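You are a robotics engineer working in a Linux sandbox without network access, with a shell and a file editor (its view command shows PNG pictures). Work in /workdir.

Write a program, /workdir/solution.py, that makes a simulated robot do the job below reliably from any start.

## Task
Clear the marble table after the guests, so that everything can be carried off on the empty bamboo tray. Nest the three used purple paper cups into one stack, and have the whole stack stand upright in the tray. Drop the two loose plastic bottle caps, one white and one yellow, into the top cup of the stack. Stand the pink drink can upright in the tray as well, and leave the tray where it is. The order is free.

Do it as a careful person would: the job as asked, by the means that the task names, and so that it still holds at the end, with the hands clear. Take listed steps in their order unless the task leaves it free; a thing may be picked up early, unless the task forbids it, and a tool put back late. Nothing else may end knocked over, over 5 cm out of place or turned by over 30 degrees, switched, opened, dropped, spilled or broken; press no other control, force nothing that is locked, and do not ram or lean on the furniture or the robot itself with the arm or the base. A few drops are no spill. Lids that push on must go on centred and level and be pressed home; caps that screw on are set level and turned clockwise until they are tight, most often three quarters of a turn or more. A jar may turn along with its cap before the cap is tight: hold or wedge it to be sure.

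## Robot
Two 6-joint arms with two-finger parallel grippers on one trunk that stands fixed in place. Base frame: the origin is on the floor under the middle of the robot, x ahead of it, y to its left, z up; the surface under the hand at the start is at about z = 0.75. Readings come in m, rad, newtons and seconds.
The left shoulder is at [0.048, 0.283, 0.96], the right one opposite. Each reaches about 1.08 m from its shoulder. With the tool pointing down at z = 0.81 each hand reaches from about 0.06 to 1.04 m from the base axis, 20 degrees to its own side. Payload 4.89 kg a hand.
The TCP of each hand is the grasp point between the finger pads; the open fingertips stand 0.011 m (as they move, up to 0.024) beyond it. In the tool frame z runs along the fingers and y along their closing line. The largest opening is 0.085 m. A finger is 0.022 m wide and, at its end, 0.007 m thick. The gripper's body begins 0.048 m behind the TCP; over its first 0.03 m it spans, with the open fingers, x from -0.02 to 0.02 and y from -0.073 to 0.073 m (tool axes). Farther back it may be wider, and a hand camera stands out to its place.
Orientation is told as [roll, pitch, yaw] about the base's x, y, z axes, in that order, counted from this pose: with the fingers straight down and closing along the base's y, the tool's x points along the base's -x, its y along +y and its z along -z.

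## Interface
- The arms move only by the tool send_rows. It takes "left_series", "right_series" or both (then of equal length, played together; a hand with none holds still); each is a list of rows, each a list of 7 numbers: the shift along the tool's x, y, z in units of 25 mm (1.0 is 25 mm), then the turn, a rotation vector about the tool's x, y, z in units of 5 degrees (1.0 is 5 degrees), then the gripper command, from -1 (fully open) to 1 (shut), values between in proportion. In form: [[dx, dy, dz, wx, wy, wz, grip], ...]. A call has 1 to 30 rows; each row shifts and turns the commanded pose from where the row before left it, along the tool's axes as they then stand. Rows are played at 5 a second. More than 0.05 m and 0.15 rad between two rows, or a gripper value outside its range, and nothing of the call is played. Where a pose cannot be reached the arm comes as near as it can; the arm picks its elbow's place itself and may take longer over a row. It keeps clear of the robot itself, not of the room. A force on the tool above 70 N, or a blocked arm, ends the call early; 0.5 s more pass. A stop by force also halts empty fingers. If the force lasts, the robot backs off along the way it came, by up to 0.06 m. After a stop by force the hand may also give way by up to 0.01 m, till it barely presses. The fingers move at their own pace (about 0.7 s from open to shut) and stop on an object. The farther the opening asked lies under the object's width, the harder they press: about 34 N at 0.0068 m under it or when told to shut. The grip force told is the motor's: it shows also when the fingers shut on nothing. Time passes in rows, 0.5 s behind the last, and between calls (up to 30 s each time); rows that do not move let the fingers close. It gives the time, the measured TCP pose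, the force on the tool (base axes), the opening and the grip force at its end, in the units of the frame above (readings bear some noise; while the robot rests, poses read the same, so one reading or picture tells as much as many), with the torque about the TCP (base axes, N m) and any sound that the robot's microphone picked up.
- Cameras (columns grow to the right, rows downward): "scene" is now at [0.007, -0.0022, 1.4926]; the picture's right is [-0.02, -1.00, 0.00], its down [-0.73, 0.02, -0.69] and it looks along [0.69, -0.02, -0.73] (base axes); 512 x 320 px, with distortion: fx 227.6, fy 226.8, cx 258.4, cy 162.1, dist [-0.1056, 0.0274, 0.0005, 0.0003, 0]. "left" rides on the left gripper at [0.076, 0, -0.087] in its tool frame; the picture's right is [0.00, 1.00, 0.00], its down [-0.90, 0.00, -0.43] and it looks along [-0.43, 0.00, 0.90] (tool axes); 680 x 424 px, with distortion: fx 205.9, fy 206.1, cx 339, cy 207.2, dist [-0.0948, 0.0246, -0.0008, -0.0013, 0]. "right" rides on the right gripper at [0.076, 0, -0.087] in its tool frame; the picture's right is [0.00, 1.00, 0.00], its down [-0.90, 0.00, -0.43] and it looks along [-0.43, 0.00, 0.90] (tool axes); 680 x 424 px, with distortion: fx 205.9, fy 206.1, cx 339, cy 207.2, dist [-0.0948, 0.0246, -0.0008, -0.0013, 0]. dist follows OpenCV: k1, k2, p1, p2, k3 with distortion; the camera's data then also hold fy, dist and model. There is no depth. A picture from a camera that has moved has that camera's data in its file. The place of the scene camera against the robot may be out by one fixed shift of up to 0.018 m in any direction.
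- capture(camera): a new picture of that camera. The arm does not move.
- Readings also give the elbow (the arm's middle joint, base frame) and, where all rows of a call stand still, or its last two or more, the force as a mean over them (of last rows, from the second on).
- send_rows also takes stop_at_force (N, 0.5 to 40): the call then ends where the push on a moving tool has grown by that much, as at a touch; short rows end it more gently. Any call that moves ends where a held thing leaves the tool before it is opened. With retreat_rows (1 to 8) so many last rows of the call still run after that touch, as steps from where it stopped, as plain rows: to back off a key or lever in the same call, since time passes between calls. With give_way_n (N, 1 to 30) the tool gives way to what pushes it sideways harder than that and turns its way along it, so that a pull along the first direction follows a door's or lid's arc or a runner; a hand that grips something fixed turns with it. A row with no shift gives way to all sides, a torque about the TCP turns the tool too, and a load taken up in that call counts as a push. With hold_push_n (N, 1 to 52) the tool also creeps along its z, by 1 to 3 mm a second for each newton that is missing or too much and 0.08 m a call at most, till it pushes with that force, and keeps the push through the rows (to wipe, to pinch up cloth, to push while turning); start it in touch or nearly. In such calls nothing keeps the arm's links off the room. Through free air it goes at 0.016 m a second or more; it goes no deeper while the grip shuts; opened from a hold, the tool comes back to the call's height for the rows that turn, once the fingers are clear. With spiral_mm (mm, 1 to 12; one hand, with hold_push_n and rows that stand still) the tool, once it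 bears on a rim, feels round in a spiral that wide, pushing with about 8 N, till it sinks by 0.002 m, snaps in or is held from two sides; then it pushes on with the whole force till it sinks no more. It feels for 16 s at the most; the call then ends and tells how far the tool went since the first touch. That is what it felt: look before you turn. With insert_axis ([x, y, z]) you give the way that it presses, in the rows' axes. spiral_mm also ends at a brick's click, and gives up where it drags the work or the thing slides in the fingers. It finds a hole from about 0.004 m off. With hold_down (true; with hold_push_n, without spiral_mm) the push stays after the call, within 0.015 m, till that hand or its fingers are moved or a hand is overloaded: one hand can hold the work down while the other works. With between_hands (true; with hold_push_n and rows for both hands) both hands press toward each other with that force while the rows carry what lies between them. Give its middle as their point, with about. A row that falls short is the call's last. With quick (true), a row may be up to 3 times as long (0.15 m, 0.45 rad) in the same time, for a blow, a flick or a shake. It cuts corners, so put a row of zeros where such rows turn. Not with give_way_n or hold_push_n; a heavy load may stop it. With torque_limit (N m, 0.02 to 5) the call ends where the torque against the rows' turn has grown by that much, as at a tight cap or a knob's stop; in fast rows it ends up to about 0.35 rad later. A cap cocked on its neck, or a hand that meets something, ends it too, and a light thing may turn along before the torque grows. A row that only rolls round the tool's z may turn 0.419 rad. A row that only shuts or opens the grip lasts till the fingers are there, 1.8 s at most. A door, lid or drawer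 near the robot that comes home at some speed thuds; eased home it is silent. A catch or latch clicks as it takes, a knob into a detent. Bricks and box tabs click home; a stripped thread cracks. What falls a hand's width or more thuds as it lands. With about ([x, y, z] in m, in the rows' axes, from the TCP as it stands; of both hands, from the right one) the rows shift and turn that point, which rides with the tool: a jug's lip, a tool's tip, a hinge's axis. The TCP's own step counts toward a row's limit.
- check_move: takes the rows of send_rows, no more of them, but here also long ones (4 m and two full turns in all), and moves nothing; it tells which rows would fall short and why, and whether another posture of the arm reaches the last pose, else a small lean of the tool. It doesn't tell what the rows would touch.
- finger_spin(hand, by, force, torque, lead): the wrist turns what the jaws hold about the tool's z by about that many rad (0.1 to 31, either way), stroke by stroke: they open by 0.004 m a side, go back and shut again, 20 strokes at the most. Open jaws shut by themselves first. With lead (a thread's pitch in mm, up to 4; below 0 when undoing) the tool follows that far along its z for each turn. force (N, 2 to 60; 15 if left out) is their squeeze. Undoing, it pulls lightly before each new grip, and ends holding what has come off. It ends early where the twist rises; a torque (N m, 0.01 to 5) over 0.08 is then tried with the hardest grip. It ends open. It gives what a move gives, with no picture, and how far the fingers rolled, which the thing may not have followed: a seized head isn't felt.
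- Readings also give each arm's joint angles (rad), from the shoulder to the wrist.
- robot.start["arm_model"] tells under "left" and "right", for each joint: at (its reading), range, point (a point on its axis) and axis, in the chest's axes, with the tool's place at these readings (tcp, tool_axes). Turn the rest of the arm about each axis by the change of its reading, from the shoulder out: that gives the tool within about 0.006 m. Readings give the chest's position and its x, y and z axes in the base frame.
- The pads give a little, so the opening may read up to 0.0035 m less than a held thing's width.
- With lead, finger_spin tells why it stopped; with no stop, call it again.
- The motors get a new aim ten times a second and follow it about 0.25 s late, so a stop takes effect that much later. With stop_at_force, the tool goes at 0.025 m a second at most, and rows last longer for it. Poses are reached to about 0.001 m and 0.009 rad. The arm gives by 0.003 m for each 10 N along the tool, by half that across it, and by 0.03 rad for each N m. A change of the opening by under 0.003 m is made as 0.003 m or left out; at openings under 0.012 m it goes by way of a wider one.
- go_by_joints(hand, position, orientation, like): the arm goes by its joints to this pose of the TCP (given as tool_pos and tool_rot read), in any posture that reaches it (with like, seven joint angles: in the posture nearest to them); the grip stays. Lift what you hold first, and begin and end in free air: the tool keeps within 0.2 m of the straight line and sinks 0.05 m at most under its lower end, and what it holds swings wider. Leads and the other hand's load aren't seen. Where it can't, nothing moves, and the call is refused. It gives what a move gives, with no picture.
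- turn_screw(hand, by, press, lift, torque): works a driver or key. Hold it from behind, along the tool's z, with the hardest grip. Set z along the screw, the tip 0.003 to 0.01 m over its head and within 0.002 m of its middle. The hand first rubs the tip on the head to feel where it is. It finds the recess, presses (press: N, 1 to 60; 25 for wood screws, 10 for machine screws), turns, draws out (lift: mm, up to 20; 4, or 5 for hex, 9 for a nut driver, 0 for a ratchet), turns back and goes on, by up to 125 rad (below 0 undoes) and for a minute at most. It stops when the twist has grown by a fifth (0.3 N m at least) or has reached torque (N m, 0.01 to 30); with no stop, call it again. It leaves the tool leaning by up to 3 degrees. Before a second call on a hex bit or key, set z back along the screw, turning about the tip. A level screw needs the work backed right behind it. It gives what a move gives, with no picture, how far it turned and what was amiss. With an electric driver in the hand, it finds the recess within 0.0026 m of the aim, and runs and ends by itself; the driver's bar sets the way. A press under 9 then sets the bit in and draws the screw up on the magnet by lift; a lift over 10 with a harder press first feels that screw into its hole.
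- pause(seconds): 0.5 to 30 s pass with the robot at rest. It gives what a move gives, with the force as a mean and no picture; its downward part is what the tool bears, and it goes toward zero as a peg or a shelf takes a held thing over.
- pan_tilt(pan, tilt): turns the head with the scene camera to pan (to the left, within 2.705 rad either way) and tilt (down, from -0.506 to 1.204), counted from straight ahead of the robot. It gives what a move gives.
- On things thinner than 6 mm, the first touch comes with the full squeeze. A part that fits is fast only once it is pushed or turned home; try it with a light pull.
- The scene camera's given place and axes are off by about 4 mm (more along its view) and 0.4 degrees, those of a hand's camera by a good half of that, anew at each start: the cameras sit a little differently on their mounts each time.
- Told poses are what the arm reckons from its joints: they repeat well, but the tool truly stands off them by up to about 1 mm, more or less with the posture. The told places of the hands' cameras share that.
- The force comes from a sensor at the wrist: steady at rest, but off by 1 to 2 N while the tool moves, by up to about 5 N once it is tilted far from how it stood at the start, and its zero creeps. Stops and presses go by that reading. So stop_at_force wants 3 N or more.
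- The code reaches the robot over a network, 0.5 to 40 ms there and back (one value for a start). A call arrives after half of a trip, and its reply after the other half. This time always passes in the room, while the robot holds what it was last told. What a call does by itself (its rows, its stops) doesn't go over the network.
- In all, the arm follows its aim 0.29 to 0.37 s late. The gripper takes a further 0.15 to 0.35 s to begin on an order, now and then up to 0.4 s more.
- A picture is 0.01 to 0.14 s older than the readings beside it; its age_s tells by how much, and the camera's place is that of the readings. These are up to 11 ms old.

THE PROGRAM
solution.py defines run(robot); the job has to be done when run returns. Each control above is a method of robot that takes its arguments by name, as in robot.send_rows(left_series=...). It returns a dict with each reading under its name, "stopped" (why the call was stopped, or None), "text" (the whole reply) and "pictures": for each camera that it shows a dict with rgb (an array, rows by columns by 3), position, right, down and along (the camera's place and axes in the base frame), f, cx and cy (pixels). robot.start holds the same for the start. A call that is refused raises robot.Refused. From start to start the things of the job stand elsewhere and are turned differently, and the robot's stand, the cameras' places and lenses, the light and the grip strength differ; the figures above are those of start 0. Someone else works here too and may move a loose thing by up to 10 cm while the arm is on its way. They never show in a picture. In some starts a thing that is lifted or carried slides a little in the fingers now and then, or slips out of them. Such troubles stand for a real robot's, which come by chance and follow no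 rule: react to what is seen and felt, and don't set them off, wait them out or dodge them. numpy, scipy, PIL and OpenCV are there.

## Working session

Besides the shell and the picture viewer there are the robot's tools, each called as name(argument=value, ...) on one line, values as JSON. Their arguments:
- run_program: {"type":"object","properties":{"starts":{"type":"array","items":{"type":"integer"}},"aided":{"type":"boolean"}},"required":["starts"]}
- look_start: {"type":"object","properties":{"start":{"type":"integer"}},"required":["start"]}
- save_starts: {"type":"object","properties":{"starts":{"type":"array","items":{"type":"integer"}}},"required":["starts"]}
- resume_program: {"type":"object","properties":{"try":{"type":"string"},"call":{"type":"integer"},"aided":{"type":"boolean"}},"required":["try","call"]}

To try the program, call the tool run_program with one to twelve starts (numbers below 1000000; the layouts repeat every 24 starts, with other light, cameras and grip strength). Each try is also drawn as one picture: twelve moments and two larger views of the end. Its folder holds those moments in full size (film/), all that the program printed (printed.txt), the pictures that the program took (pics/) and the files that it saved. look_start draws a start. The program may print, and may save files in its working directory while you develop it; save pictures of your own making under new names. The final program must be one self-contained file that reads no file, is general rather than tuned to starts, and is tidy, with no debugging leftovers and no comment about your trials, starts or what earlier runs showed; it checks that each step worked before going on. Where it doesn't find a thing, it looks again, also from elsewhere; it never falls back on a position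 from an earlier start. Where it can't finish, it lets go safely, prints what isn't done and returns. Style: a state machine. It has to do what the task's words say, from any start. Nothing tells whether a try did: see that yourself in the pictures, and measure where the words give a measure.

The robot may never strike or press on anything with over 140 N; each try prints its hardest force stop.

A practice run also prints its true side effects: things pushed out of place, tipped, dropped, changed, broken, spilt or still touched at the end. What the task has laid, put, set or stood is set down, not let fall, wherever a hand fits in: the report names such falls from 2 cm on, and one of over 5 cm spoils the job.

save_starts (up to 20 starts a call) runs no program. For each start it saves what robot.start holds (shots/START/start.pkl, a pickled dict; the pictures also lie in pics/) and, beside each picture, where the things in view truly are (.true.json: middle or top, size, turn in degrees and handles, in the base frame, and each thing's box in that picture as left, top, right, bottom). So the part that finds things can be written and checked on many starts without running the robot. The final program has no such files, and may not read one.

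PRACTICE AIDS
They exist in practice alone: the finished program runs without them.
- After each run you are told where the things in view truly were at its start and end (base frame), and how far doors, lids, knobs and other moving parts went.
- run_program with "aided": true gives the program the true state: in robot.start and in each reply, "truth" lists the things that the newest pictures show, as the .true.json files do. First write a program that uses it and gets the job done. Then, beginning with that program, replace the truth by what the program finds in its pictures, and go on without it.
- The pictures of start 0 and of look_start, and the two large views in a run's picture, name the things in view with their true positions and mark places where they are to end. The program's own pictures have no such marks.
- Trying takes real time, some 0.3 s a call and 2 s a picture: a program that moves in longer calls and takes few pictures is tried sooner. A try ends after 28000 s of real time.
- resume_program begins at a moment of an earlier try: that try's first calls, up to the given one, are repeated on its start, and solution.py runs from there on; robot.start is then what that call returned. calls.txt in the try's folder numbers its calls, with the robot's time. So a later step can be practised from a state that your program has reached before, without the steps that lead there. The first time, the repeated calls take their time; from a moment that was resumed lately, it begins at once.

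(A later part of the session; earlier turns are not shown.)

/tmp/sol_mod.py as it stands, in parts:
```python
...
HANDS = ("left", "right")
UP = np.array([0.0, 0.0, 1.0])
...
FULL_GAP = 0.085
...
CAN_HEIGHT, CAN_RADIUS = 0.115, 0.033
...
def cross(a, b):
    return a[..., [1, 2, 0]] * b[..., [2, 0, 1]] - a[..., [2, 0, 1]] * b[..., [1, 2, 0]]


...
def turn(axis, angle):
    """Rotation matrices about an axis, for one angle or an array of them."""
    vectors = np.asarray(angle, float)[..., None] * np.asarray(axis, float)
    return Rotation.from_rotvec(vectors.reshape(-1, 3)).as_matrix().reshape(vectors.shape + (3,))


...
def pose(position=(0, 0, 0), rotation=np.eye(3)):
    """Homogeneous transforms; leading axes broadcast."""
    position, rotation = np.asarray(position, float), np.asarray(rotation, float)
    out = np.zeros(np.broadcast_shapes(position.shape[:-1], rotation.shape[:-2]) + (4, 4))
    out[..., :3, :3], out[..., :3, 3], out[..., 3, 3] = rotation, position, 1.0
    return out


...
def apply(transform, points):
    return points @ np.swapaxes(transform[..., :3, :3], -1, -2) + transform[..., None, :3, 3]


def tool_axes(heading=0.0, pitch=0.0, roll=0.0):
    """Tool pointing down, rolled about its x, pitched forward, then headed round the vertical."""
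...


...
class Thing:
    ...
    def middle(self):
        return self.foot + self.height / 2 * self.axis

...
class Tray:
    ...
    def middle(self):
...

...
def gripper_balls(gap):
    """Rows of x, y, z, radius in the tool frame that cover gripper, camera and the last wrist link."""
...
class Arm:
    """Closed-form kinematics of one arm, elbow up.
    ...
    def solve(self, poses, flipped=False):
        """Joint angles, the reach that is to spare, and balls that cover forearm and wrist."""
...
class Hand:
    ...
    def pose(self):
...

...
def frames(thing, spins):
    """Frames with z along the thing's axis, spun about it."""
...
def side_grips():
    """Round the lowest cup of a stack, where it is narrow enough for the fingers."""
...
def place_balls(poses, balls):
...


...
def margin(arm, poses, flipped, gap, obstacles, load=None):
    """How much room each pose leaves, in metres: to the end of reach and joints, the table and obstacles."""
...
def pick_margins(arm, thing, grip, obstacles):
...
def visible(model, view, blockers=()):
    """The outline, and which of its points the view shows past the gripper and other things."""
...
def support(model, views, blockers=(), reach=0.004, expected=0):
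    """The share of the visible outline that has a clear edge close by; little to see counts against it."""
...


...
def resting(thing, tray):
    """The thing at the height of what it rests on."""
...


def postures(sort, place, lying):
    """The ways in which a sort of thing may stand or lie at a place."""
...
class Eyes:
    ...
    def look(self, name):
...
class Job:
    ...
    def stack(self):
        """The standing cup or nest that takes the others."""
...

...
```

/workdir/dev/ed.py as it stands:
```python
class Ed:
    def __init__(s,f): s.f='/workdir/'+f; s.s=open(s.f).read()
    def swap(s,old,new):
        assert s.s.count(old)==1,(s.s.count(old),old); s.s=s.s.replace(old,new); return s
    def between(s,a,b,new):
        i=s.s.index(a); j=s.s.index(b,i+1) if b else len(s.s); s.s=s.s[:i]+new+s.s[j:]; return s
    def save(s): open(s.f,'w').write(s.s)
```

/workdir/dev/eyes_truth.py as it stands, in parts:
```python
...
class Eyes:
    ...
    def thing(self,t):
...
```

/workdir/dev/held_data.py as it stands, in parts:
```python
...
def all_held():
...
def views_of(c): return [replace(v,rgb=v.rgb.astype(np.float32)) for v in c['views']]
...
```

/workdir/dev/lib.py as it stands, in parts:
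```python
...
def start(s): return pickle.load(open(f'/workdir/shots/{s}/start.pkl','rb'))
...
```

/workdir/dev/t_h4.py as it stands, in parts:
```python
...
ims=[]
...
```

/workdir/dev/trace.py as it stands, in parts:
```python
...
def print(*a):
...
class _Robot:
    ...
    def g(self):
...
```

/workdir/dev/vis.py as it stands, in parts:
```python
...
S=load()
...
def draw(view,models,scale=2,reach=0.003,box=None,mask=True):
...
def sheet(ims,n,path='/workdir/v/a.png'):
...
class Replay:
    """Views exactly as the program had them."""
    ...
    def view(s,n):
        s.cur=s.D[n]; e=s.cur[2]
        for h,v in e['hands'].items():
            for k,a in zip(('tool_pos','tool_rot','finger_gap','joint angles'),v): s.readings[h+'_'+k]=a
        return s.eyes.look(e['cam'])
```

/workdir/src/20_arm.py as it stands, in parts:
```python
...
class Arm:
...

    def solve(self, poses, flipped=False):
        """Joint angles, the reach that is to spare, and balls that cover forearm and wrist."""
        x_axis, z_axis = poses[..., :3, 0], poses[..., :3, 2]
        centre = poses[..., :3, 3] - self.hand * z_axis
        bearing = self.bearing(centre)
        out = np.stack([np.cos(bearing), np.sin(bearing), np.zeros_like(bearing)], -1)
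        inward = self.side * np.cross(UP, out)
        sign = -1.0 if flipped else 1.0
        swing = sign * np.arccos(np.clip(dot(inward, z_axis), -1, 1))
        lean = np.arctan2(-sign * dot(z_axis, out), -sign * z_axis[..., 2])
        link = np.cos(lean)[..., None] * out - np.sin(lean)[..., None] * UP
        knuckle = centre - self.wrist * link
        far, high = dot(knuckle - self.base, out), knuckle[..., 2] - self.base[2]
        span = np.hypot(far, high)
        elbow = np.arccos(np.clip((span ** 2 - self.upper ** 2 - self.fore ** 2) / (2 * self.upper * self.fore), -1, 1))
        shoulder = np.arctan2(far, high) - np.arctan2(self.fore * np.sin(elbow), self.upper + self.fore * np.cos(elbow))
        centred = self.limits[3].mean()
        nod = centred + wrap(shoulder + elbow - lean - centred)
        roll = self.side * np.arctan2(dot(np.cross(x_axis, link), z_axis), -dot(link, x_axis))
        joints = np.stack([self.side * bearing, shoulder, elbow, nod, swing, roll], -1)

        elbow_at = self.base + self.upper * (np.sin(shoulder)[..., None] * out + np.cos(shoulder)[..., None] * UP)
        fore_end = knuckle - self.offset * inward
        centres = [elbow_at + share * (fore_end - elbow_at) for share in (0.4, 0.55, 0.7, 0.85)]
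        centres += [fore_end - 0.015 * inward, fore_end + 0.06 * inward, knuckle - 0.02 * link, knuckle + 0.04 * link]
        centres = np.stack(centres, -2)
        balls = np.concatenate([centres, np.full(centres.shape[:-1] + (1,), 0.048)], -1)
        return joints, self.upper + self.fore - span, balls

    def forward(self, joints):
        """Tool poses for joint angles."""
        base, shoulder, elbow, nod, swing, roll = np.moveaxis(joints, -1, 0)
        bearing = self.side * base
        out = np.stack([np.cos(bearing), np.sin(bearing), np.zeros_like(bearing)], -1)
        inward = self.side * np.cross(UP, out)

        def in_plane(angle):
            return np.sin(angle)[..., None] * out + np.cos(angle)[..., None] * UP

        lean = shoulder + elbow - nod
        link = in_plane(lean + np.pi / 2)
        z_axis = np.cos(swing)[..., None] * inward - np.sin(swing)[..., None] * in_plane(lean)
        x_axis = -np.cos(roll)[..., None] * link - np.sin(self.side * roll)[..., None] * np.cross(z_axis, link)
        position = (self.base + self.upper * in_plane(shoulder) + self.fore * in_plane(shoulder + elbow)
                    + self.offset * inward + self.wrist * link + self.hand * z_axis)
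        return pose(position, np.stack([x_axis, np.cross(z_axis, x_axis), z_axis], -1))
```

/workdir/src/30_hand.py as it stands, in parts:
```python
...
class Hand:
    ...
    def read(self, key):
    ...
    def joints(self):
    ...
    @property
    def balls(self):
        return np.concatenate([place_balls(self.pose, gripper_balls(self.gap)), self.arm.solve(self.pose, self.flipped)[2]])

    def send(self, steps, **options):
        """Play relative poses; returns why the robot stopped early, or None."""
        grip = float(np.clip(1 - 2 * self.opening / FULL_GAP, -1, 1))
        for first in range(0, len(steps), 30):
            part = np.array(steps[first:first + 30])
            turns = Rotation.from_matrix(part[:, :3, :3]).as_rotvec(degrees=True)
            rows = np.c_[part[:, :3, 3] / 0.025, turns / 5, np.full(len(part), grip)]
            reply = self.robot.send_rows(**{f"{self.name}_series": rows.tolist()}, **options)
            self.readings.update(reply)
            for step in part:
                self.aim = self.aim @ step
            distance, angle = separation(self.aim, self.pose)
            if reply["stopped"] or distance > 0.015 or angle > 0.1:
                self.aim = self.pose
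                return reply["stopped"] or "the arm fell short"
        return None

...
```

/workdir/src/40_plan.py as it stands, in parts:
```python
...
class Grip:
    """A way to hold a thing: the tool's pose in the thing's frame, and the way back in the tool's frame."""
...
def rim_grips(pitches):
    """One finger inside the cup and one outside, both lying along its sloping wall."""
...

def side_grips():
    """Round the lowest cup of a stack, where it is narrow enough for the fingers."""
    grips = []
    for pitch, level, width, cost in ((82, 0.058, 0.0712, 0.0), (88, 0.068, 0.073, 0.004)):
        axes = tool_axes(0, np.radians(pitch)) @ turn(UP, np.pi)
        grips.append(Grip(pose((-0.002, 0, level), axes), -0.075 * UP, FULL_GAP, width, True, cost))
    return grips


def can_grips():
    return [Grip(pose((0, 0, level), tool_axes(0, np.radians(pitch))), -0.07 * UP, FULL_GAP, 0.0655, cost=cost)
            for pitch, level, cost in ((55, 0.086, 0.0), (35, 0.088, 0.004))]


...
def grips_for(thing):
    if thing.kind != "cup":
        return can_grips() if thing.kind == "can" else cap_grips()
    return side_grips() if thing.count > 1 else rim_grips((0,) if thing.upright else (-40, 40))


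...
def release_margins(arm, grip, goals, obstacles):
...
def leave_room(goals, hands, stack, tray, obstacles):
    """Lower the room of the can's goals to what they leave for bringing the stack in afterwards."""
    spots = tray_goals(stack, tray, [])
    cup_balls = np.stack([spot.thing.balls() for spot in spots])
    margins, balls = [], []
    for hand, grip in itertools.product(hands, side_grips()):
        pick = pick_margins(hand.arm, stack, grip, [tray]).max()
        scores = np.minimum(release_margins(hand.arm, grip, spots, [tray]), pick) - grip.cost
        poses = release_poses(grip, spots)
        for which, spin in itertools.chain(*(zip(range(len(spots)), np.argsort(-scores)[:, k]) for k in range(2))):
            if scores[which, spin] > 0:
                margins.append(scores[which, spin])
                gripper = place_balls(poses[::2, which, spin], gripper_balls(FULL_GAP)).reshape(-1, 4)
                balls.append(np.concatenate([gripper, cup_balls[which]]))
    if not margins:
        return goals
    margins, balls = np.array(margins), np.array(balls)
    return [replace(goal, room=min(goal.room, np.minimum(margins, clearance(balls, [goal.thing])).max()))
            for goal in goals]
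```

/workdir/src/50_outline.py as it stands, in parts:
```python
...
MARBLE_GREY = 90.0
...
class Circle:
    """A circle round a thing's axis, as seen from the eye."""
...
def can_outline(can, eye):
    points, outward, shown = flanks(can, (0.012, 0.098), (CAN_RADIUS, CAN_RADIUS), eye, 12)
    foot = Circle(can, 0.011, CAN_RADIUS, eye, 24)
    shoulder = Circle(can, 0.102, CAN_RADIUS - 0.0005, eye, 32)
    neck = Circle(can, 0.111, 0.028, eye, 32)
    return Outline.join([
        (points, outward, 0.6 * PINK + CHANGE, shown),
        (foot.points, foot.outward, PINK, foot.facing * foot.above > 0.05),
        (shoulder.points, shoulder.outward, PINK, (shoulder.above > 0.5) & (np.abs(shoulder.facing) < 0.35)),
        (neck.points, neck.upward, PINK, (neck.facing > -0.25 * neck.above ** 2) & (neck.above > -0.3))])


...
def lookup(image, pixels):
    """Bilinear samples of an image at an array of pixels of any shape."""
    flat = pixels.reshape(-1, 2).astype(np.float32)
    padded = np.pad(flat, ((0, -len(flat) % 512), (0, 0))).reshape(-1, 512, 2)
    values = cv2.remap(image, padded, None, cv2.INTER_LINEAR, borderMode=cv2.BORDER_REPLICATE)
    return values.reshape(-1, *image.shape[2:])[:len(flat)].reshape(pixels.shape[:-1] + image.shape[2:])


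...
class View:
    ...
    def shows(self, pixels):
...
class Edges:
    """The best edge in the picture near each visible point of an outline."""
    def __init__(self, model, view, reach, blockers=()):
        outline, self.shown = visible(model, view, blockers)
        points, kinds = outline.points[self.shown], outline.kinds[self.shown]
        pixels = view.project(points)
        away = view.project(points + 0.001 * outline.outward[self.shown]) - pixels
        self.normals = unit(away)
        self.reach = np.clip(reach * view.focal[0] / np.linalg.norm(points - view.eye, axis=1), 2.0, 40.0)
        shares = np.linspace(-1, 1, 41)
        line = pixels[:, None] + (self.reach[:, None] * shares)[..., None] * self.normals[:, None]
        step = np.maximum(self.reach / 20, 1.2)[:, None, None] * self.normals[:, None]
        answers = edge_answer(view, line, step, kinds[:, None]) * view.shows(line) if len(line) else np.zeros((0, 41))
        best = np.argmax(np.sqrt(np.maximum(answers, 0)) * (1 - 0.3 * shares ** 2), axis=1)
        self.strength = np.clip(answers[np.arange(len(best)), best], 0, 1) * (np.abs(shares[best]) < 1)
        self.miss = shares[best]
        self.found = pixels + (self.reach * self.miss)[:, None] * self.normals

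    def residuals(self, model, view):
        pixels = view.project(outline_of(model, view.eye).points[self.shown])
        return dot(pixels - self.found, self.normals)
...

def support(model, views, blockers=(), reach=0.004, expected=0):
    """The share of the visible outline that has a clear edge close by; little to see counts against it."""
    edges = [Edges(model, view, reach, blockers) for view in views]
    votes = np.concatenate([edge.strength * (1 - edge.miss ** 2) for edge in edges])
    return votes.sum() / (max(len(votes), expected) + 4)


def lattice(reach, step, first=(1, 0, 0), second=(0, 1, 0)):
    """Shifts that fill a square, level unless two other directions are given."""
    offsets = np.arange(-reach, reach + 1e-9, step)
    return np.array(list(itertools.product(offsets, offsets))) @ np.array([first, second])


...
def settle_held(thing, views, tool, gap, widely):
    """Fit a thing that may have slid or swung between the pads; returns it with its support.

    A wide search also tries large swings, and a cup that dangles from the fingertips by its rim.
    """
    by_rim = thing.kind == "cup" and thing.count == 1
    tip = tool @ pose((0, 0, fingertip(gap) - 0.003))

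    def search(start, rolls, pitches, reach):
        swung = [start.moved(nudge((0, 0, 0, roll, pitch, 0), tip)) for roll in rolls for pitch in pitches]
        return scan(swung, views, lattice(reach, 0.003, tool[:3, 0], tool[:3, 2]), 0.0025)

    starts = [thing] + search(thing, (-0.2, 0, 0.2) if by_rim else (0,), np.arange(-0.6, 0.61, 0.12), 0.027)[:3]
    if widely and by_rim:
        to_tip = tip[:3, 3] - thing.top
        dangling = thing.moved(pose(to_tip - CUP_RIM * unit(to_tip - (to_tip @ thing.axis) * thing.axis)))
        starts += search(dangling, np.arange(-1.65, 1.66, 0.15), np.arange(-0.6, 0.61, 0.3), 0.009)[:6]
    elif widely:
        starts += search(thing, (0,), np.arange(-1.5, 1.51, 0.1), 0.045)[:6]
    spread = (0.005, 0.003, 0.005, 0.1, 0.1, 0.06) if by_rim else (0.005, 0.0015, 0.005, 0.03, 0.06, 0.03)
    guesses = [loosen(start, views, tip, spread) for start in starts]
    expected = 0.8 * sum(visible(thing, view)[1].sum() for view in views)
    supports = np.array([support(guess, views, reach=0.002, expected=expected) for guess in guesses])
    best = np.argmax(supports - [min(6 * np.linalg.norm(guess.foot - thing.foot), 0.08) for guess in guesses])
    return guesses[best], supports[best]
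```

```bash
cd /workdir && python - <<'E'
import sys; sys.path.insert(0,'dev')
from ed import Ed
e=Ed('src/50_outline.py')
e.swap("foot = Circle(can, 0.011, CAN_RADIUS, eye, 24)","foot = Circle(can, 0.009, CAN_RADIUS - 0.002, eye, 24)")
e.swap("neck = Circle(can, 0.111, 0.028, eye, 32)","neck = Circle(can, 0.1105, 0.0275, eye, 32)")
e.swap('''        self.strength = np.clip(answers[np.arange(len(best)), best], 0, 1) * (np.abs(shares[best]) < 1)
        self.miss = shares[best]
        self.found = pixels + (self.reach * self.miss)[:, None] * self.normals
''','''        self.miss = shares[best]
        self.found = pixels + (self.reach * self.miss)[:, None] * self.normals
        lighting = np.clip(lookup(view.rgb, self.found).mean(-1) / MARBLE_GREY, 0.5, 1)
        self.strength = np.clip(answers[np.arange(len(best)), best] / lighting, 0, 1) * (np.abs(self.miss) < 1)
''')
e.swap('''    padded = np.pad(flat, ((0, -len(flat) % 512), (0, 0))).reshape(-1, 512, 2)
''','''    padded = np.pad(flat, ((0, 512 - len(flat) % 512), (0, 0))).reshape(-1, 512, 2)
''')
e.swap(''' * view.shows(line) if len(line) else np.zeros((0, 41))
''',''' * view.shows(line)
''')
e.save()
E
cd dev; python t_h5.py v; STEP=2 python t_find2.py
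```

```text
('can', 1, 1) 41 | xy [2.9 5.  6.5] z [1.  1.8 2. ] tilt [2.7 3.8 4.1] sup [71 78] | xy [3.5 5.2 6.5] z [0.9 1.8 7.2] tilt [2.4 4.2 7.6] sup [70 77]
('can', 1, 2) 56 | xy [2.  5.5 8.6] z [1.  1.9 3.3] tilt [1.2 3.8 5. ] sup [64 76] | xy [3.  5.6 8.1] z [1.2 2.3 2.8] tilt [2.9 3.7 4.5] sup [64 76]
('cup', 1, 1) 134 | xy [1.3 2.1 3.2] z [1.2 2.1 2.5] tilt [0.6 0.8 1.5] sup [72 89] | xy [1.4 2.2 3.3] z [1.3 2.2 3. ] tilt [0.5 0.8 1.4] sup [72 89]
('cup', 1, 2) 89 | xy [1.5 2.2 3.1] z [1.2 2.1 3. ] tilt [0.6 0.9 1.4] sup [68 86] | xy [1.5 2.3 3. ] z [1.2 2.  3.3] tilt [0.6 1.  1.3] sup [68 86]
('cup', 3, 1) 46 | xy [1.9 3.1 4.7] z [1.  1.9 2.3] tilt [0.4 0.7 1.7] sup [64 83] | xy [1.8 3.1 4.2] z [1.  1.7 2.3] tilt [0.4 0.7 1.3] sup [72 83]
('cup', 3, 2) 50 | xy [1.9 3.1 4.5] z [1.4 1.9 2.7] tilt [0.4 0.8 1. ] sup [54 81] | xy [ 1.9  3.5 37.7] z [ 1.3  2.2 25.1] tilt [ 0.4  1.  19. ] sup [54 82]
011_start18#201 ('cup', 3, 2) [ 2.   0.8  0.1  0.6 37.7 25.1 19.   0.6]
011_start26#102 ('can', 1, 2) [8.6 0.2 1.8 0.7 7.3 1.8 2.2 0.7]
011_start26#111 ('can', 1, 2) [7.7 1.  0.7 0.7 8.1 0.4 1.5 0.7]
010_start14#172 ('can', 1, 1) [1.2 0.3 0.6 0.8 6.5 1.4 7.6 0.7]
011_start26#105 ('can', 1, 2) [7.6 0.7 1.7 0.7 6.6 1.8 1.  0.7]
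011_start26#108 ('can', 1, 2) [7.5 0.  1.5 0.8 7.4 1.2 0.9 0.8]
011_start16#94 ('can', 1, 1) [2.1 1.2 0.5 0.8 0.6 7.2 2.3 0.7]
011_start23#96 ('can', 1, 1) [6.5 0.8 3.8 0.8 5.1 0.5 2.2 0.8]
{'cup': (100, [0.78, 0.81, 0.81, 0.83]), 'can': (47, [0.77, 0.79, 0.8, 0.81]), 'white': (33, [0.93, 0.94, 0.94, 0.94]), 'yellow': (36, [0.91, 0.92, 0.92, 0.92])}
false {'cup': [0.0, 0.0, 0.0, 0.0, 0.3], 'can': [0.0, 0.0, 0.0, 0.0, 0.34]} [0.4 0.9 3.3]
```

View /workdir/v/a.png

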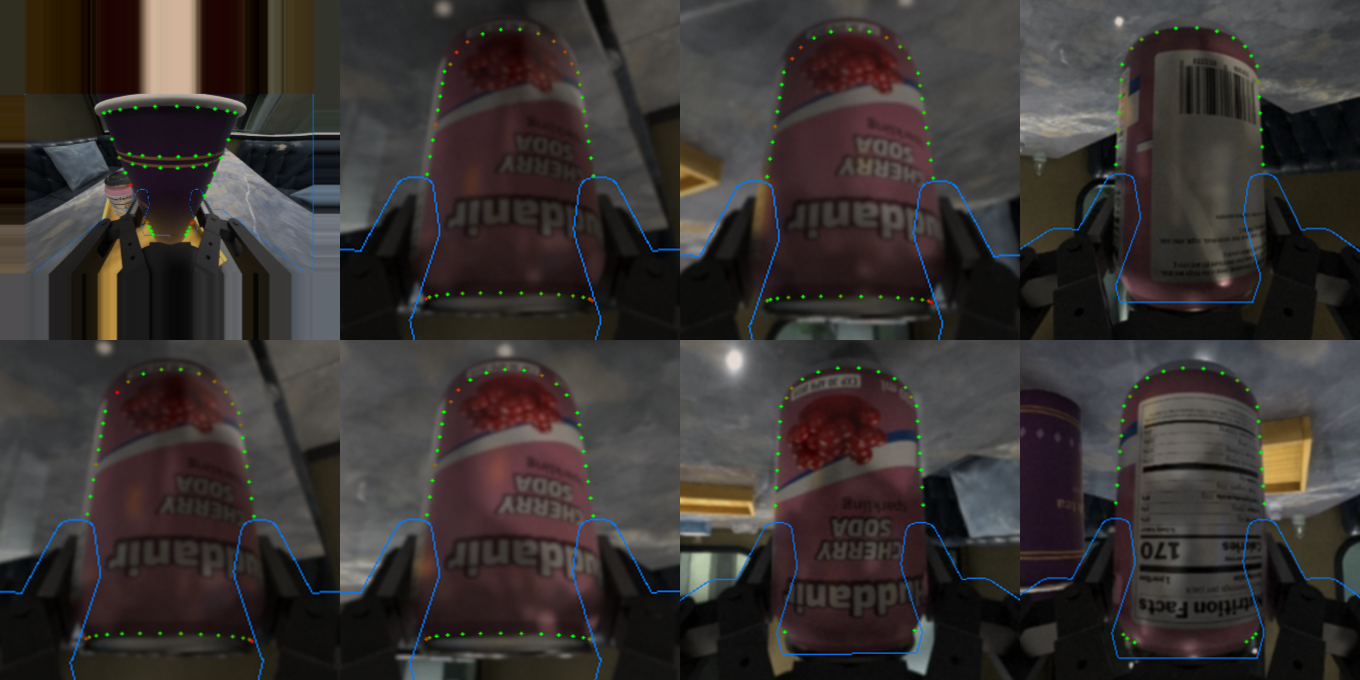

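```bash
cd /workdir/dev && cat > t_h6.py <<'E'
from held_data import *
C=[c for c in all_held() if len(c['views'])==2]
sup=[(S.support(c['thing'],views_of(c)[1:],reach=0.003)*(1+4/max(1,S.visible(c['thing'],views_of(c)[1])[1].sum())) if S.visible(c['thing'],views_of(c)[1])[1].sum()>15 else 1) for c in C]
ims=[]
for i in np.argsort(sup)[:6]:
    c=C[i]; print(c['name'],sup[i]); ims.append(draw(views_of(c)[1],[c['thing']],1))
sheet(ims,2)
E
python t_h6.py
```

```text
011_start18#201 0.30370787567719343
011_start12#197 0.3687916617283038
011_start12#202 0.3853312192154744
011_start18#196 0.5372315235549977
011_start12#192 0.5710180452241224
011_start17#120 0.6135860036434256
```

View /workdir/v/a.png

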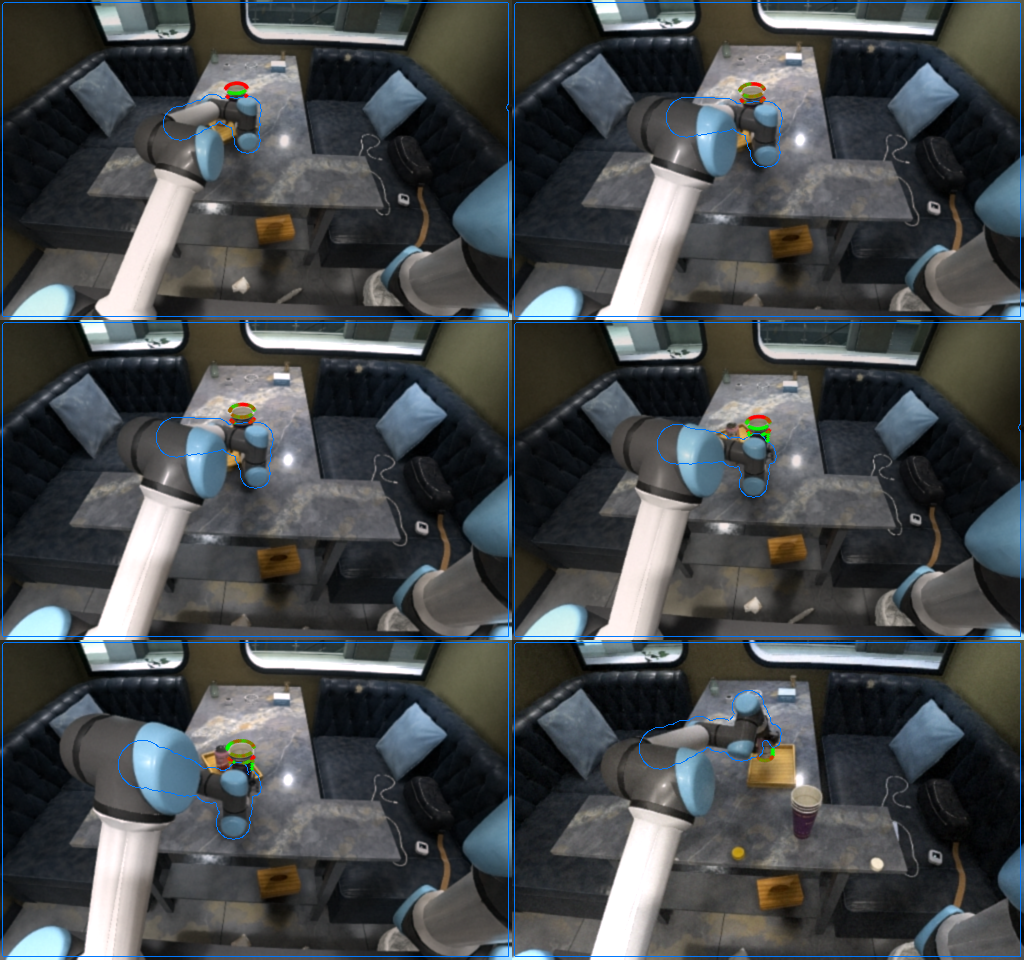

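```bash
cd /workdir && python - <<'E'
import sys; sys.path.insert(0,'dev')
from ed import Ed
e=Ed('src/30_hand.py')
e.between("    def balls(self):","    def send(",'''    def balls(self):
        """Rows of x, y, z, radius that cover the arm from shoulder to fingertips."""
        lower, elbow = self.arm.solve(self.pose, self.flipped)[2], self.read("elbow")
        upper = np.r_[np.linspace(self.arm.base, elbow, 7), np.linspace(elbow, lower[0, :3], 3, endpoint=False)]
        return np.r_[np.c_[upper, np.full(len(upper), 0.075)], lower, place_balls(self.pose, gripper_balls(self.gap))]

''').save()
e=Ed('src/50_outline.py')
e.between("def support(model","def lattice(",'''def weight(model, view):
    """How much a point of the model's outline counts in a view; far views tell less."""
    return min(0.5 / np.linalg.norm(model.middle - view.eye), 1.0)


def support(model, views, blockers=(), reach=0.004, expected=0):
    """The share of the visible outline that has a clear edge close by; little to see counts against it."""
    edges = [(Edges(model, view, reach, blockers), weight(model, view)) for view in views]
    votes = sum(share * np.sum(edge.strength * (1 - edge.miss ** 2)) for edge, share in edges)
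    return votes / (max(sum(share * len(edge.miss) for edge, share in edges), expected) + 3)


''')
e.swap("sum(visible(thing, view)[1].sum() for view in views)","sum(weight(thing, view) * visible(thing, view)[1].sum() for view in views)")
e.save()
e=Ed('dev/vis.py')
e.swap("        return s.eyes.look(e['cam'])",'''            a=s.hands[S.HANDS.index(h)].arm; q=v[3]; b=a.side*q[0]; out=np.array([np.cos(b),np.sin(b),0])
            s.readings[h+'_elbow']=a.base+a.upper*(np.sin(q[1])*out+np.cos(q[1])*S.UP)-0.131*a.side*np.cross(S.UP,out)
        return s.eyes.look(e['cam'])''').save()
E
cd dev; rm /tmp/held_*; python - <<'E'
from vis import *
R=Replay('011_start12'); R.view(min(R.D)); print(R.readings['left_elbow'],R.readings['left_joint angles'])
E
python held_data.py >/dev/null; python t_h6.py; python t_h5.py; python t_h3.py; python t_h4.py >/dev/null;  python t_h6.py >/dev/null; STEP=2 python t_find2.py
```

```text
[0.01672559 0.55389661 1.38186632] [0.063, -0.122, 0.0, 1.532, 1.557, 1.545, -0.183]
011_start18#201 0.2863427567396711
011_start12#197 0.3521157937094442
011_start12#202 0.3686867031045552
011_start18#196 0.518616719754021
011_start17#120 0.5376843968018978
011_start12#192 0.5538572118972366
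('can', 1, 1) 41 | xy [2.5 4.8 6.5] z [1.  1.8 2. ] tilt [1.4 3.8 4.1] sup [74 80] | xy [3.4 5.2 6.5] z [0.9 1.8 7.2] tilt [2.3 3.9 7.6] sup [72 80]
('can', 1, 2) 56 | xy [2.  5.5 8.6] z [1.  1.9 3.3] tilt [1.1 3.8 5.4] sup [67 78] | xy [2.9 5.6 8.1] z [1.2 2.3 2.8] tilt [2.8 3.9 4.6] sup [67 78]
('cup', 1, 1) 134 | xy [1.3 2.1 3.2] z [1.2 2.1 2.5] tilt [0.6 0.8 1.5] sup [74 91] | xy [1.4 2.2 3.3] z [1.3 2.2 3. ] tilt [0.5 0.8 1.4] sup [73 91]
('cup', 1, 2) 89 | xy [1.5 2.2 3.1] z [1.2 2.1 3. ] tilt [0.6 0.9 1.4] sup [69 87] | xy [1.5 2.3 3. ] z [1.2 2.  3.3] tilt [0.6 1.  1.3] sup [69 87]
('cup', 3, 1) 46 | xy [1.9 3.1 4.7] z [1.  1.9 2.3] tilt [0.4 0.7 1.7] sup [65 85] | xy [1.8 3.1 4.2] z [1.  1.8 2.3] tilt [0.4 0.7 1.3] sup [74 85]
('cup', 3, 2) 50 | xy [1.8 3.1 4.5] z [1.4 1.9 2.7] tilt [0.4 0.8 1. ] sup [62 83] | xy [1.9 3.1 3.9] z [1.3 1.9 2.7] tilt [0.4 0.8 2.1] sup [50 84]
[([0.724, 0.023, 0.827], 0), ([0.67, -0.33, 0.827], 0), ([0.682, -0.182, 1.0], 61)]
1 False [ 0.676 -0.097  1.015] 1.426134196604956 0.3076967067897981 0.2102963924407959
2 False [ 0.684 -0.109  0.992] 18.985257044544518 0.32518253304516587 0.40462303161621094
1 True [ 0.681 -0.18   0.998] 59.783143707669275 0.8975807250510077 0.5260746479034424
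2 True [ 0.681 -0.181  0.999] 59.68250961724785 0.8833527199745507 1.0476388931274414
{'cup': (100, [0.81, 0.82, 0.83, 0.83]), 'can': (47, [0.77, 0.79, 0.8, 0.8]), 'yellow': (36, [0.91, 0.92, 0.92, 0.92]), 'white': (33, [0.93, 0.93, 0.94, 0.94])}
false {'cup': [0.0, 0.0, 0.0, 0.0, 0.29], 'can': [0.0, 0.0, 0.0, 0.0, 0.35]} [0.4 0.9 3.3]
```

View /workdir/v/a.png

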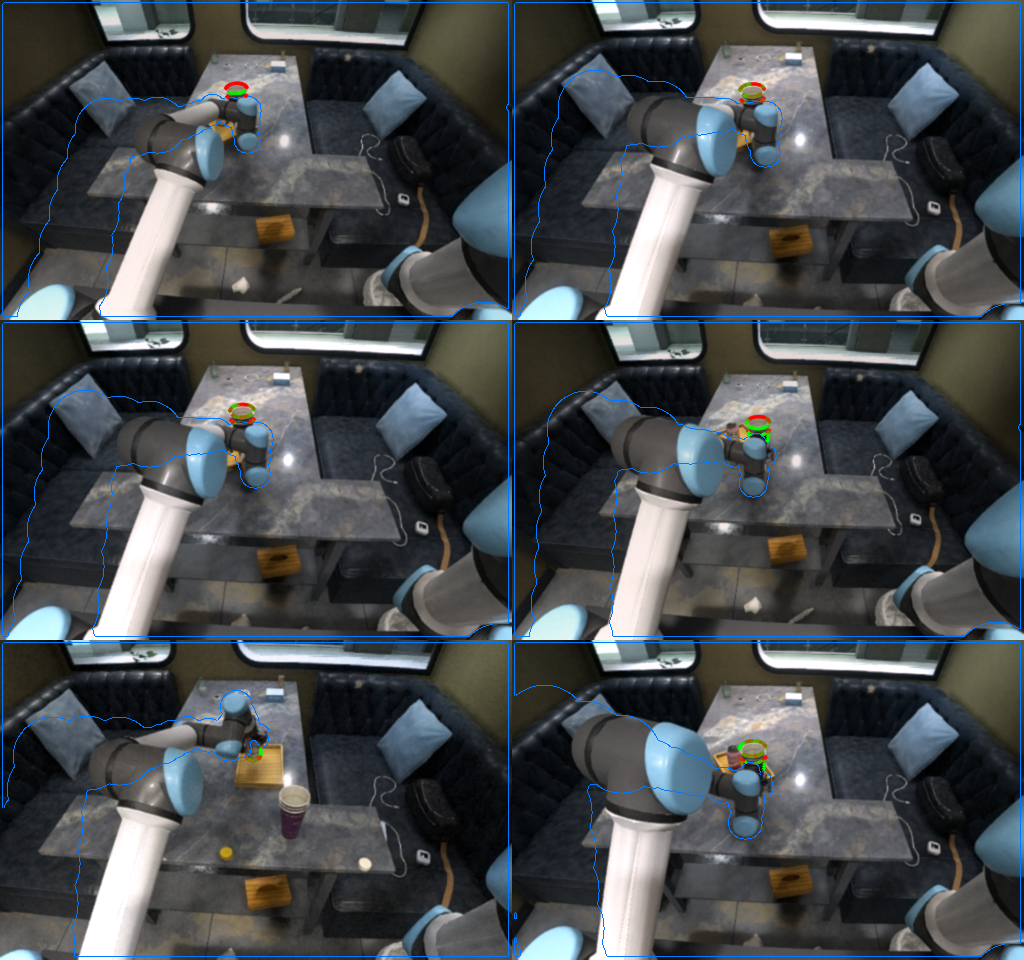

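```bash
cd /workdir && python - <<'E'
import sys; sys.path.insert(0,'dev')
from ed import Ed
e=Ed('src/30_hand.py')
e.between("        lower, elbow = ","    def send(",'''        return np.r_[self.arm.upper_balls(self.joints), self.arm.solve(self.pose, self.flipped)[2],
                     place_balls(self.pose, gripper_balls(self.gap))]

''').save()
e=Ed('src/20_arm.py')
e.swap('''    def solve(self, poses''','''    def plane(self, bearing):
        """The level directions out along the arm's plane and from it toward the robot's middle."""
        out = np.stack([np.cos(bearing), np.sin(bearing), np.zeros_like(bearing)], -1)
        return out, self.side * np.cross(UP, out)

    def upper_balls(self, joints):
        """Balls that cover upper arm and elbow."""
        out, inward = self.plane(self.side * joints[0])
        elbow = self.base + self.upper * (np.sin(joints[1]) * out + np.cos(joints[1]) * UP)
        centres = np.r_[np.linspace(self.base, elbow, 7) + self.offset * inward, [elbow, elbow + 0.06 * inward]]
        return np.c_[centres, np.full(len(centres), 0.075)]

    def solve(self, poses''')
e.swap('''        out = np.stack([np.cos(bearing), np.sin(bearing), np.zeros_like(bearing)], -1)
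        inward = self.side * np.cross(UP, out)
        sign''','''        out, inward = self.plane(bearing)
        sign''')
e.swap('''        bearing = self.side * base
        out = np.stack([np.cos(bearing), np.sin(bearing), np.zeros_like(bearing)], -1)
        inward = self.side * np.cross(UP, out)
''','''        out, inward = self.plane(self.side * base)
''')
e.save()
e=Ed('dev/vis.py')
e.between("            a=s.hands[S.HANDS","        return s.eyes.look","").save()
E
cd dev; rm /tmp/held_*; python held_data.py >/dev/null; python t_h6.py
```

```text
011_start18#201 0.2863427567396711
011_start12#197 0.3521157937094442
011_start12#202 0.3686867031045552
011_start18#196 0.518616719754021
011_start17#120 0.5376843968018978
011_start12#192 0.5538572118972366
```

View /workdir/v/a.png

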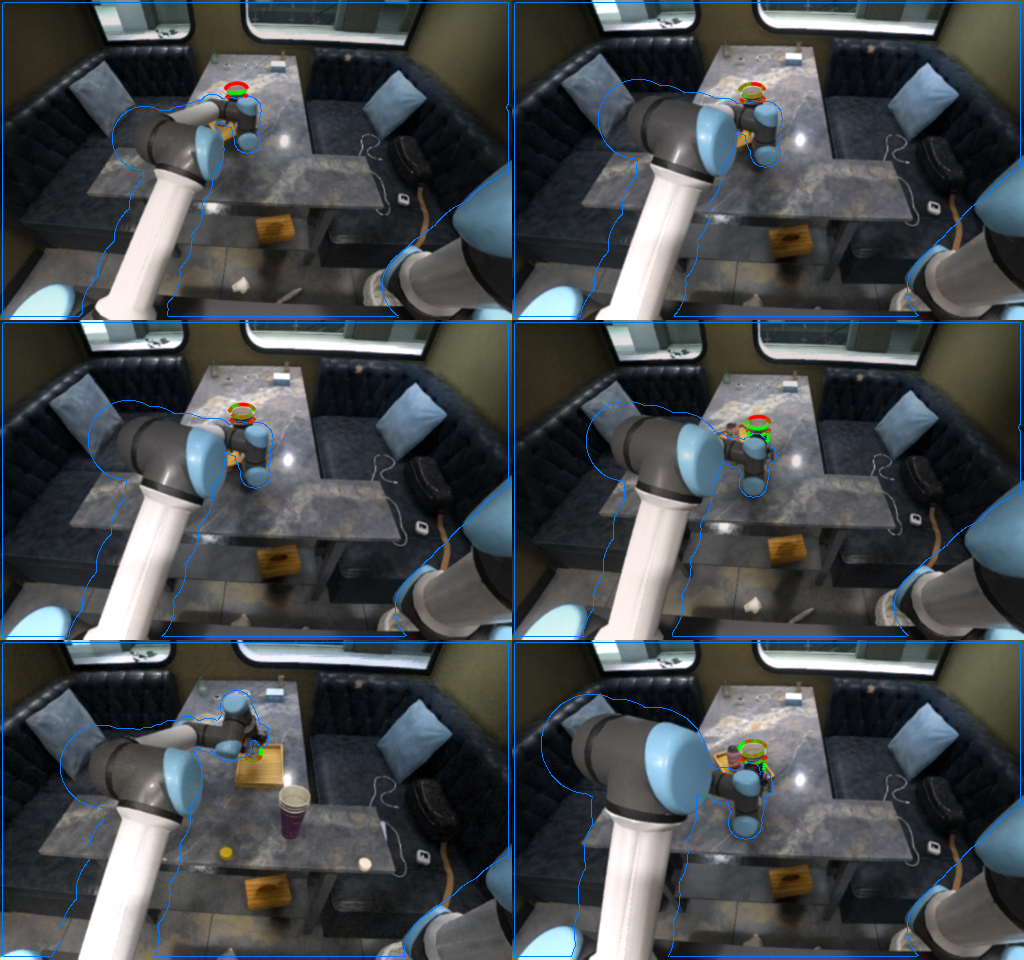

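```bash
cd /workdir/dev && time python ksim.py stack2,stack3 1 | cut -c1-200 | tail -22; python - <<'E'
from vis import *
a=S.Arm('left',start(0)); print(a.limits, a.base, a.upper,a.fore,a.offset,a.wrist,a.hand)
E
```

```text
(3, 'stack3', 0) ['Not done: the white cap is not in the top cup; the yellow cap is not in the top cup; a cup does not stand in the tray'] {}  tight 0.027 arms 0.34 
(4, 'stack3', 0) ['Not done: the white cap is not in the top cup; the yellow cap is not in the top cup; a cup does not stand in the tray'] {}  tight 0.029 arms 0.18 
(5, 'stack3', 0) ['Not done: the white cap is not in the top cup; the yellow cap is not in the top cup; a cup does not stand in the tray'] {}  tight 0.029 arms 0.30 
(6, 'stack3', 0) ['Not done: the white cap is not in the top cup; the yellow cap is not in the top cup; a cup does not stand in the tray'] {}  tight 0.030 arms 0.36 
(7, 'stack3', 0) ['Not done: the white cap is not in the top cup; the yellow cap is not in the top cup; a cup does not stand in the tray'] {}  tight 0.030 arms 0.36 
(8, 'stack3', 0) ['Not done: the white cap is not in the top cup; the yellow cap is not in the top cup; a cup does not stand in the tray'] {}  tight 0.030 arms 0.36 
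(9, 'stack3', 0) ['Not done: the white cap is not in the top cup; the yellow cap is not in the top cup; a cup does not stand in the tray'] {}  tight 0.030 arms 0.23 
(10, 'stack3', 0) ['Not done: the white cap is not in the top cup; the yellow cap is not in the top cup; a cup does not stand in the tray'] {}  tight 0.027 arms 0.27 
(11, 'stack3', 0) ['Not done: the white cap is not in the top cup; the yellow cap is not in the top cup; a cup does not stand in the tray'] {}  tight 0.030 arms 0.33 
(12, 'stack3', 0) ['Not done: the white cap is not in the top cup; the yellow cap is not in the top cup; a cup does not stand in the tray'] {}  tight 0.030 arms 0.36 
(13, 'stack3', 0) ['Not done: the white cap is not in the top cup; the yellow cap is not in the top cup; a cup does not stand in the tray'] {}  tight 0.028 arms 0.24 
(14, 'stack3', 0) ['Not done: the white cap is not in the top cup; the yellow cap is not in the top cup; a cup does not stand in the tray'] {}  tight 0.016 arms 0.28 
(15, 'stack3', 0) ['Not done: the white cap is not in the top cup; the yellow cap is not in the top cup; a cup does not stand in the tray'] {}  tight 0.030 arms 0.29 
(16, 'stack3', 0) ['Not done: the white cap is not in the top cup; the yellow cap is not in the top cup; a cup does not stand in the tray'] {}  tight 0.030 arms 0.27 
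(17, 'stack3', 0) ['Not done: the white cap is not in the top cup; the yellow cap is not in the top cup; a cup does not stand in the tray'] {}  tight 0.030 arms 0.26 
(18, 'stack3', 0) ['Not done: the white cap is not in the top cup; the yellow cap is not in the top cup; a cup does not stand in the tray'] {}  tight 0.030 arms 0.30 
(19, 'stack3', 0) ['Not done: the white cap is not in the top cup; the yellow cap is not in the top cup; a cup does not stand in the tray'] {}  tight 0.030 arms 0.21 
(20, 'stack3', 0) ['Not done: the white cap is not in the top cup; the yellow cap is not in the top cup; a cup does not stand in the tray'] {}  tight 0.030 arms 0.30 
(21, 'stack3', 0) ['Not done: the white cap is not in the top cup; the yellow cap is not in the top cup; a cup does not stand in the tray'] {}  tight 0.030 arms 0.36 
(22, 'stack3', 0) ['Not done: the white cap is not in the top cup; the yellow cap is not in the top cup; a cup does not stand in the tray'] {}  tight 0.030 arms 0.34 
(23, 'stack3', 0) ['Not done: the white cap is not in the top cup; the yellow cap is not in the top cup; a cup does not stand in the tray'] {}  tight 0.030 arms 0.22 
48 done 0 cpu 2.6
[[-2.96706  2.96706]
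 [-1.65806  1.95477]
 [ 0.03491  2.86234]
 [-1.15192  4.76475]
 [-2.96706  2.96706]
 [-3.05433  3.05433]] [0.0601 0.4199 0.96  ] 0.4250254428166754 0.39195831308484913 0.13398336 0.09999338999999997 0.2420136
real	1m2.913s
user	1m56.606s
sys	0m7.714s
```

```bash
cd /workdir/dev && python - <<'E'
from vis import *
np.set_printoptions(precision=3,suppress=True,linewidth=170)
st=start(0); arm=S.Arm('left',st); tray=S.Tray(np.array([1.0,0.2]),0)
for x in (0.5,0.7,0.9):
  for m in [m for m in S.postures('cup',np.array([x,0.1,0.75]),True) if m.count==3][::6]:
    m=S.resting(m,tray); g=S.side_grips()[0]
    P=S.frames(m,S.SPINS)@g.hold; i=np.argmin(P[:,2,2])
    for fl in (True,False):
        g.flipped=fl
        j,sp,b=arm.solve(P[i],fl)
        print(x,m.axis.round(1),fl,j,'%.3f'%sp,'%.3f'%S.margin(arm,P[i],fl,0.085,[]),'%.3f'%S.pick_margins(arm,m,g,[]).max(), 'tipz %.3f'%(S.apply(P[i],np.array([[0,0,0.011]]))[0,2]-0.75))
E
```

```text
0.5 [1.  0.  0.1] True [ 0.373  0.825  1.346 -0.998 -1.56   0.373] 0.178 0.015 -0.016 tipz 0.027
0.5 [1.  0.  0.1] False [ 0.373  0.468  2.002  2.442  1.56  -2.769] 0.375 0.029 0.028 tipz 0.027
0.5 [0.  1.  0.1] True [ 0.362  0.791  1.401 -0.939 -1.542  1.933] 0.192 0.021 -0.010 tipz 0.027
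0.5 [0.  1.  0.1] False [ 0.362  0.453  2.045  2.509  1.542 -1.209] 0.390 0.030 0.030 tipz 0.027
0.5 [-1.   0.   0.1] True [ 0.387  0.784  1.409 -0.92  -1.582 -2.755] 0.194 0.023 -0.008 tipz 0.027
0.5 [-1.   0.   0.1] False [0.387 0.453 2.053 2.534 1.582 0.387] 0.393 0.030 0.030 tipz 0.027
0.5 [-0.  -1.   0.1] True [ 0.398  0.819  1.354 -0.98  -1.599 -1.173] 0.180 0.017 -0.014 tipz 0.027
0.5 [-0.  -1.   0.1] False [0.398 0.468 2.009 2.466 1.599 1.968] 0.378 0.030 0.030 tipz 0.027
0.7 [1.  0.  0.1] True [ 0.271  1.416  0.151  4.68  -1.563  0.271] 0.002 -0.001 -0.059 tipz 0.027
0.7 [1.  0.  0.1] False [ 0.271  0.771  1.434  2.176  1.563 -2.87 ] 0.201 0.018 0.018 tipz 0.027
0.7 [0.  1.  0.1] True [ 0.261  1.294  0.393  4.837 -1.541  1.832] 0.016 -0.012 -0.029 tipz 0.027
0.7 [0.  1.  0.1] False [ 0.261  0.751  1.486  2.244  1.541 -1.309] 0.215 0.030 0.030 tipz 0.027
0.7 [-1.   0.   0.1] True [ 0.279  1.266  0.446  4.883 -1.579 -2.863] 0.020 -0.017 -0.019 tipz 0.027
0.7 [-1.   0.   0.1] False [0.279 0.745 1.503 2.278 1.579 0.279] 0.220 0.030 0.030 tipz 0.027
0.7 [-0.  -1.   0.1] True [ 0.289  1.363  0.256  4.752 -1.6   -1.282] 0.007 -0.004 -0.050 tipz 0.027
0.7 [-0.  -1.   0.1] False [0.289 0.766 1.452 2.208 1.6   1.86 ] 0.205 0.030 0.030 tipz 0.027
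0.9 [1.  0.  0.1] True [ 0.212  1.504  0.     4.616 -1.564  0.212] -0.183 -0.373 -0.385 tipz 0.027
0.9 [1.  0.  0.1] False [ 0.212  1.294  0.389  1.653  1.564 -2.93 ] 0.015 0.012 -0.036 tipz 0.027
0.9 [0.  1.  0.1] True [ 0.203  1.494  0.     4.641 -1.541  1.774] -0.171 -0.348 -0.336 tipz 0.033
0.9 [0.  1.  0.1] False [ 0.203  1.222  0.528  1.757  1.541 -1.368] 0.028 0.030 -0.007 tipz 0.033
0.9 [-1.   0.   0.1] True [ 0.217  1.497  0.     4.668 -1.577 -2.925] -0.165 -0.336 -0.342 tipz 0.027
0.9 [-1.   0.   0.1] False [0.217 1.204 0.587 1.821 1.577 0.217] 0.035 0.030 0.012 tipz 0.027
0.9 [-0.  -1.   0.1] True [ 0.225  1.502  0.     4.636 -1.6   -1.345] -0.178 -0.362 -0.342 tipz 0.027
0.9 [-0.  -1.   0.1] False [0.225 1.262 0.46  1.715 1.6   1.796] 0.021 0.030 -0.021 tipz 0.027
```

```bash
cd /workdir && python - <<'E'
import sys; sys.path.insert(0,'dev')
from ed import Ed
e=Ed('src/40_plan.py')
e.between("def side_grips():","def can_grips",'''def side_grips(flipped=True):
    """Round the lowest cup of a stack, where it is narrow enough for the fingers."""
    grips = []
    for pitch, level, width, cost in ((82, 0.058, 0.0712, 0.006), (88, 0.068, 0.073, 0.01)):
        axes = tool_axes(0, np.radians(pitch)) @ turn(UP, np.pi)
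        grips.append(Grip(pose((-0.002, 0, level), axes), -0.075 * UP, FULL_GAP, width, flipped, cost))
    return grips


''')
e.swap('''    return side_grips() if thing.count > 1 else rim_grips((0,) if thing.upright else (-40, 40))
''','''    if thing.upright:
        return side_grips() if thing.count > 1 else rim_grips((0,))
    return side_grips(flipped=False) + rim_grips((-40, 40) if thing.count == 1 else ())
''')
e.swap("np.minimum(release_margins(hand.arm, grip, spots, [tray]), pick) - grip.cost","np.minimum(release_margins(hand.arm, grip, spots, [tray]), pick) - grip.cost")
e.swap("((82, 0.058, 0.0712, 0.006), (88, 0.068, 0.073, 0.01))","((82, 0.058, 0.0712, 0.0), (88, 0.068, 0.073, 0.004))")
e.save()
E
cd dev; time V=1 python ksim.py stack3,cup 1 | cut -c1-420
```

```text
(4, 'stack3', 0) ['Not done: the white cap is not in the top cup; the yellow cap is not in the top cup; a cup does not stand in the tray'] {}  tight 0.029 arms 0.18 [('cup', 3, [0.72, -0.15], [0.9, -0.5, 0.1]), ('tray', [0.99, 0.04], 24), ('white', 1, [0.5, -0.25], ''), ('yellow', 1, [0.52, 0.19], ''), ('can', 1, [0.55, 0.52], '')]
(6, 'stack3', 0) ['Not done: the white cap is not in the top cup; the yellow cap is not in the top cup; a cup does not stand in the tray'] {}  tight 0.030 arms 0.36 [('cup', 3, [0.65, -0.12], [0.9, -0.5, 0.1]), ('tray', [1.01, -0.03], 139), ('white', 1, [0.52, -0.35], ''), ('yellow', 1, [0.54, 0.09], ''), ('can', 1, [0.74, 0.29], '')]
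(11, 'stack3', 0) ['Not done: a cup does not stand in the tray'] {}  tight 0.024 arms 0.28 [('cup', 3, [0.77, 0.08], [-0.9, -0.5, 0.1]), ('tray', [1.01, 0.26], 159), ('white', 1, [0.68, -0.3], ''), ('yellow', 1, [0.7, 0.14], ''), ('can', 1, [0.78, 0.33], '')]
(3, 'cup', 0) ['Not done: the cups are not in one stack; a cup does not stand in the tray'] {}  tight 0.016 arms 0.34 [('cup', 1, [0.69, 0.22], ''), ('cup', 1, [0.68, -0.35], [1.0, 0.0, 0.1]), ('cup', 1, [0.66, -0.2], ''), ('tray', [0.96, 0.1], 50), ('white', 1, [0.5, -0.35], ''), ('yellow', 1, [0.52, 0.09], ''), ('can', 1, [0.51, 0.25], '')]
48 done 44 cpu 4.0
real	1m38.892s
user	3m3.213s
sys	0m10.230s
```

```bash
cd /workdir/dev && python kplot.py "[(11,'stack3',0),(4,'stack3',0),(6,'stack3',0),(3,'cup',0),(1,'stack3',0),(2,'stack3',0)]"
```

```text
(no output)
```

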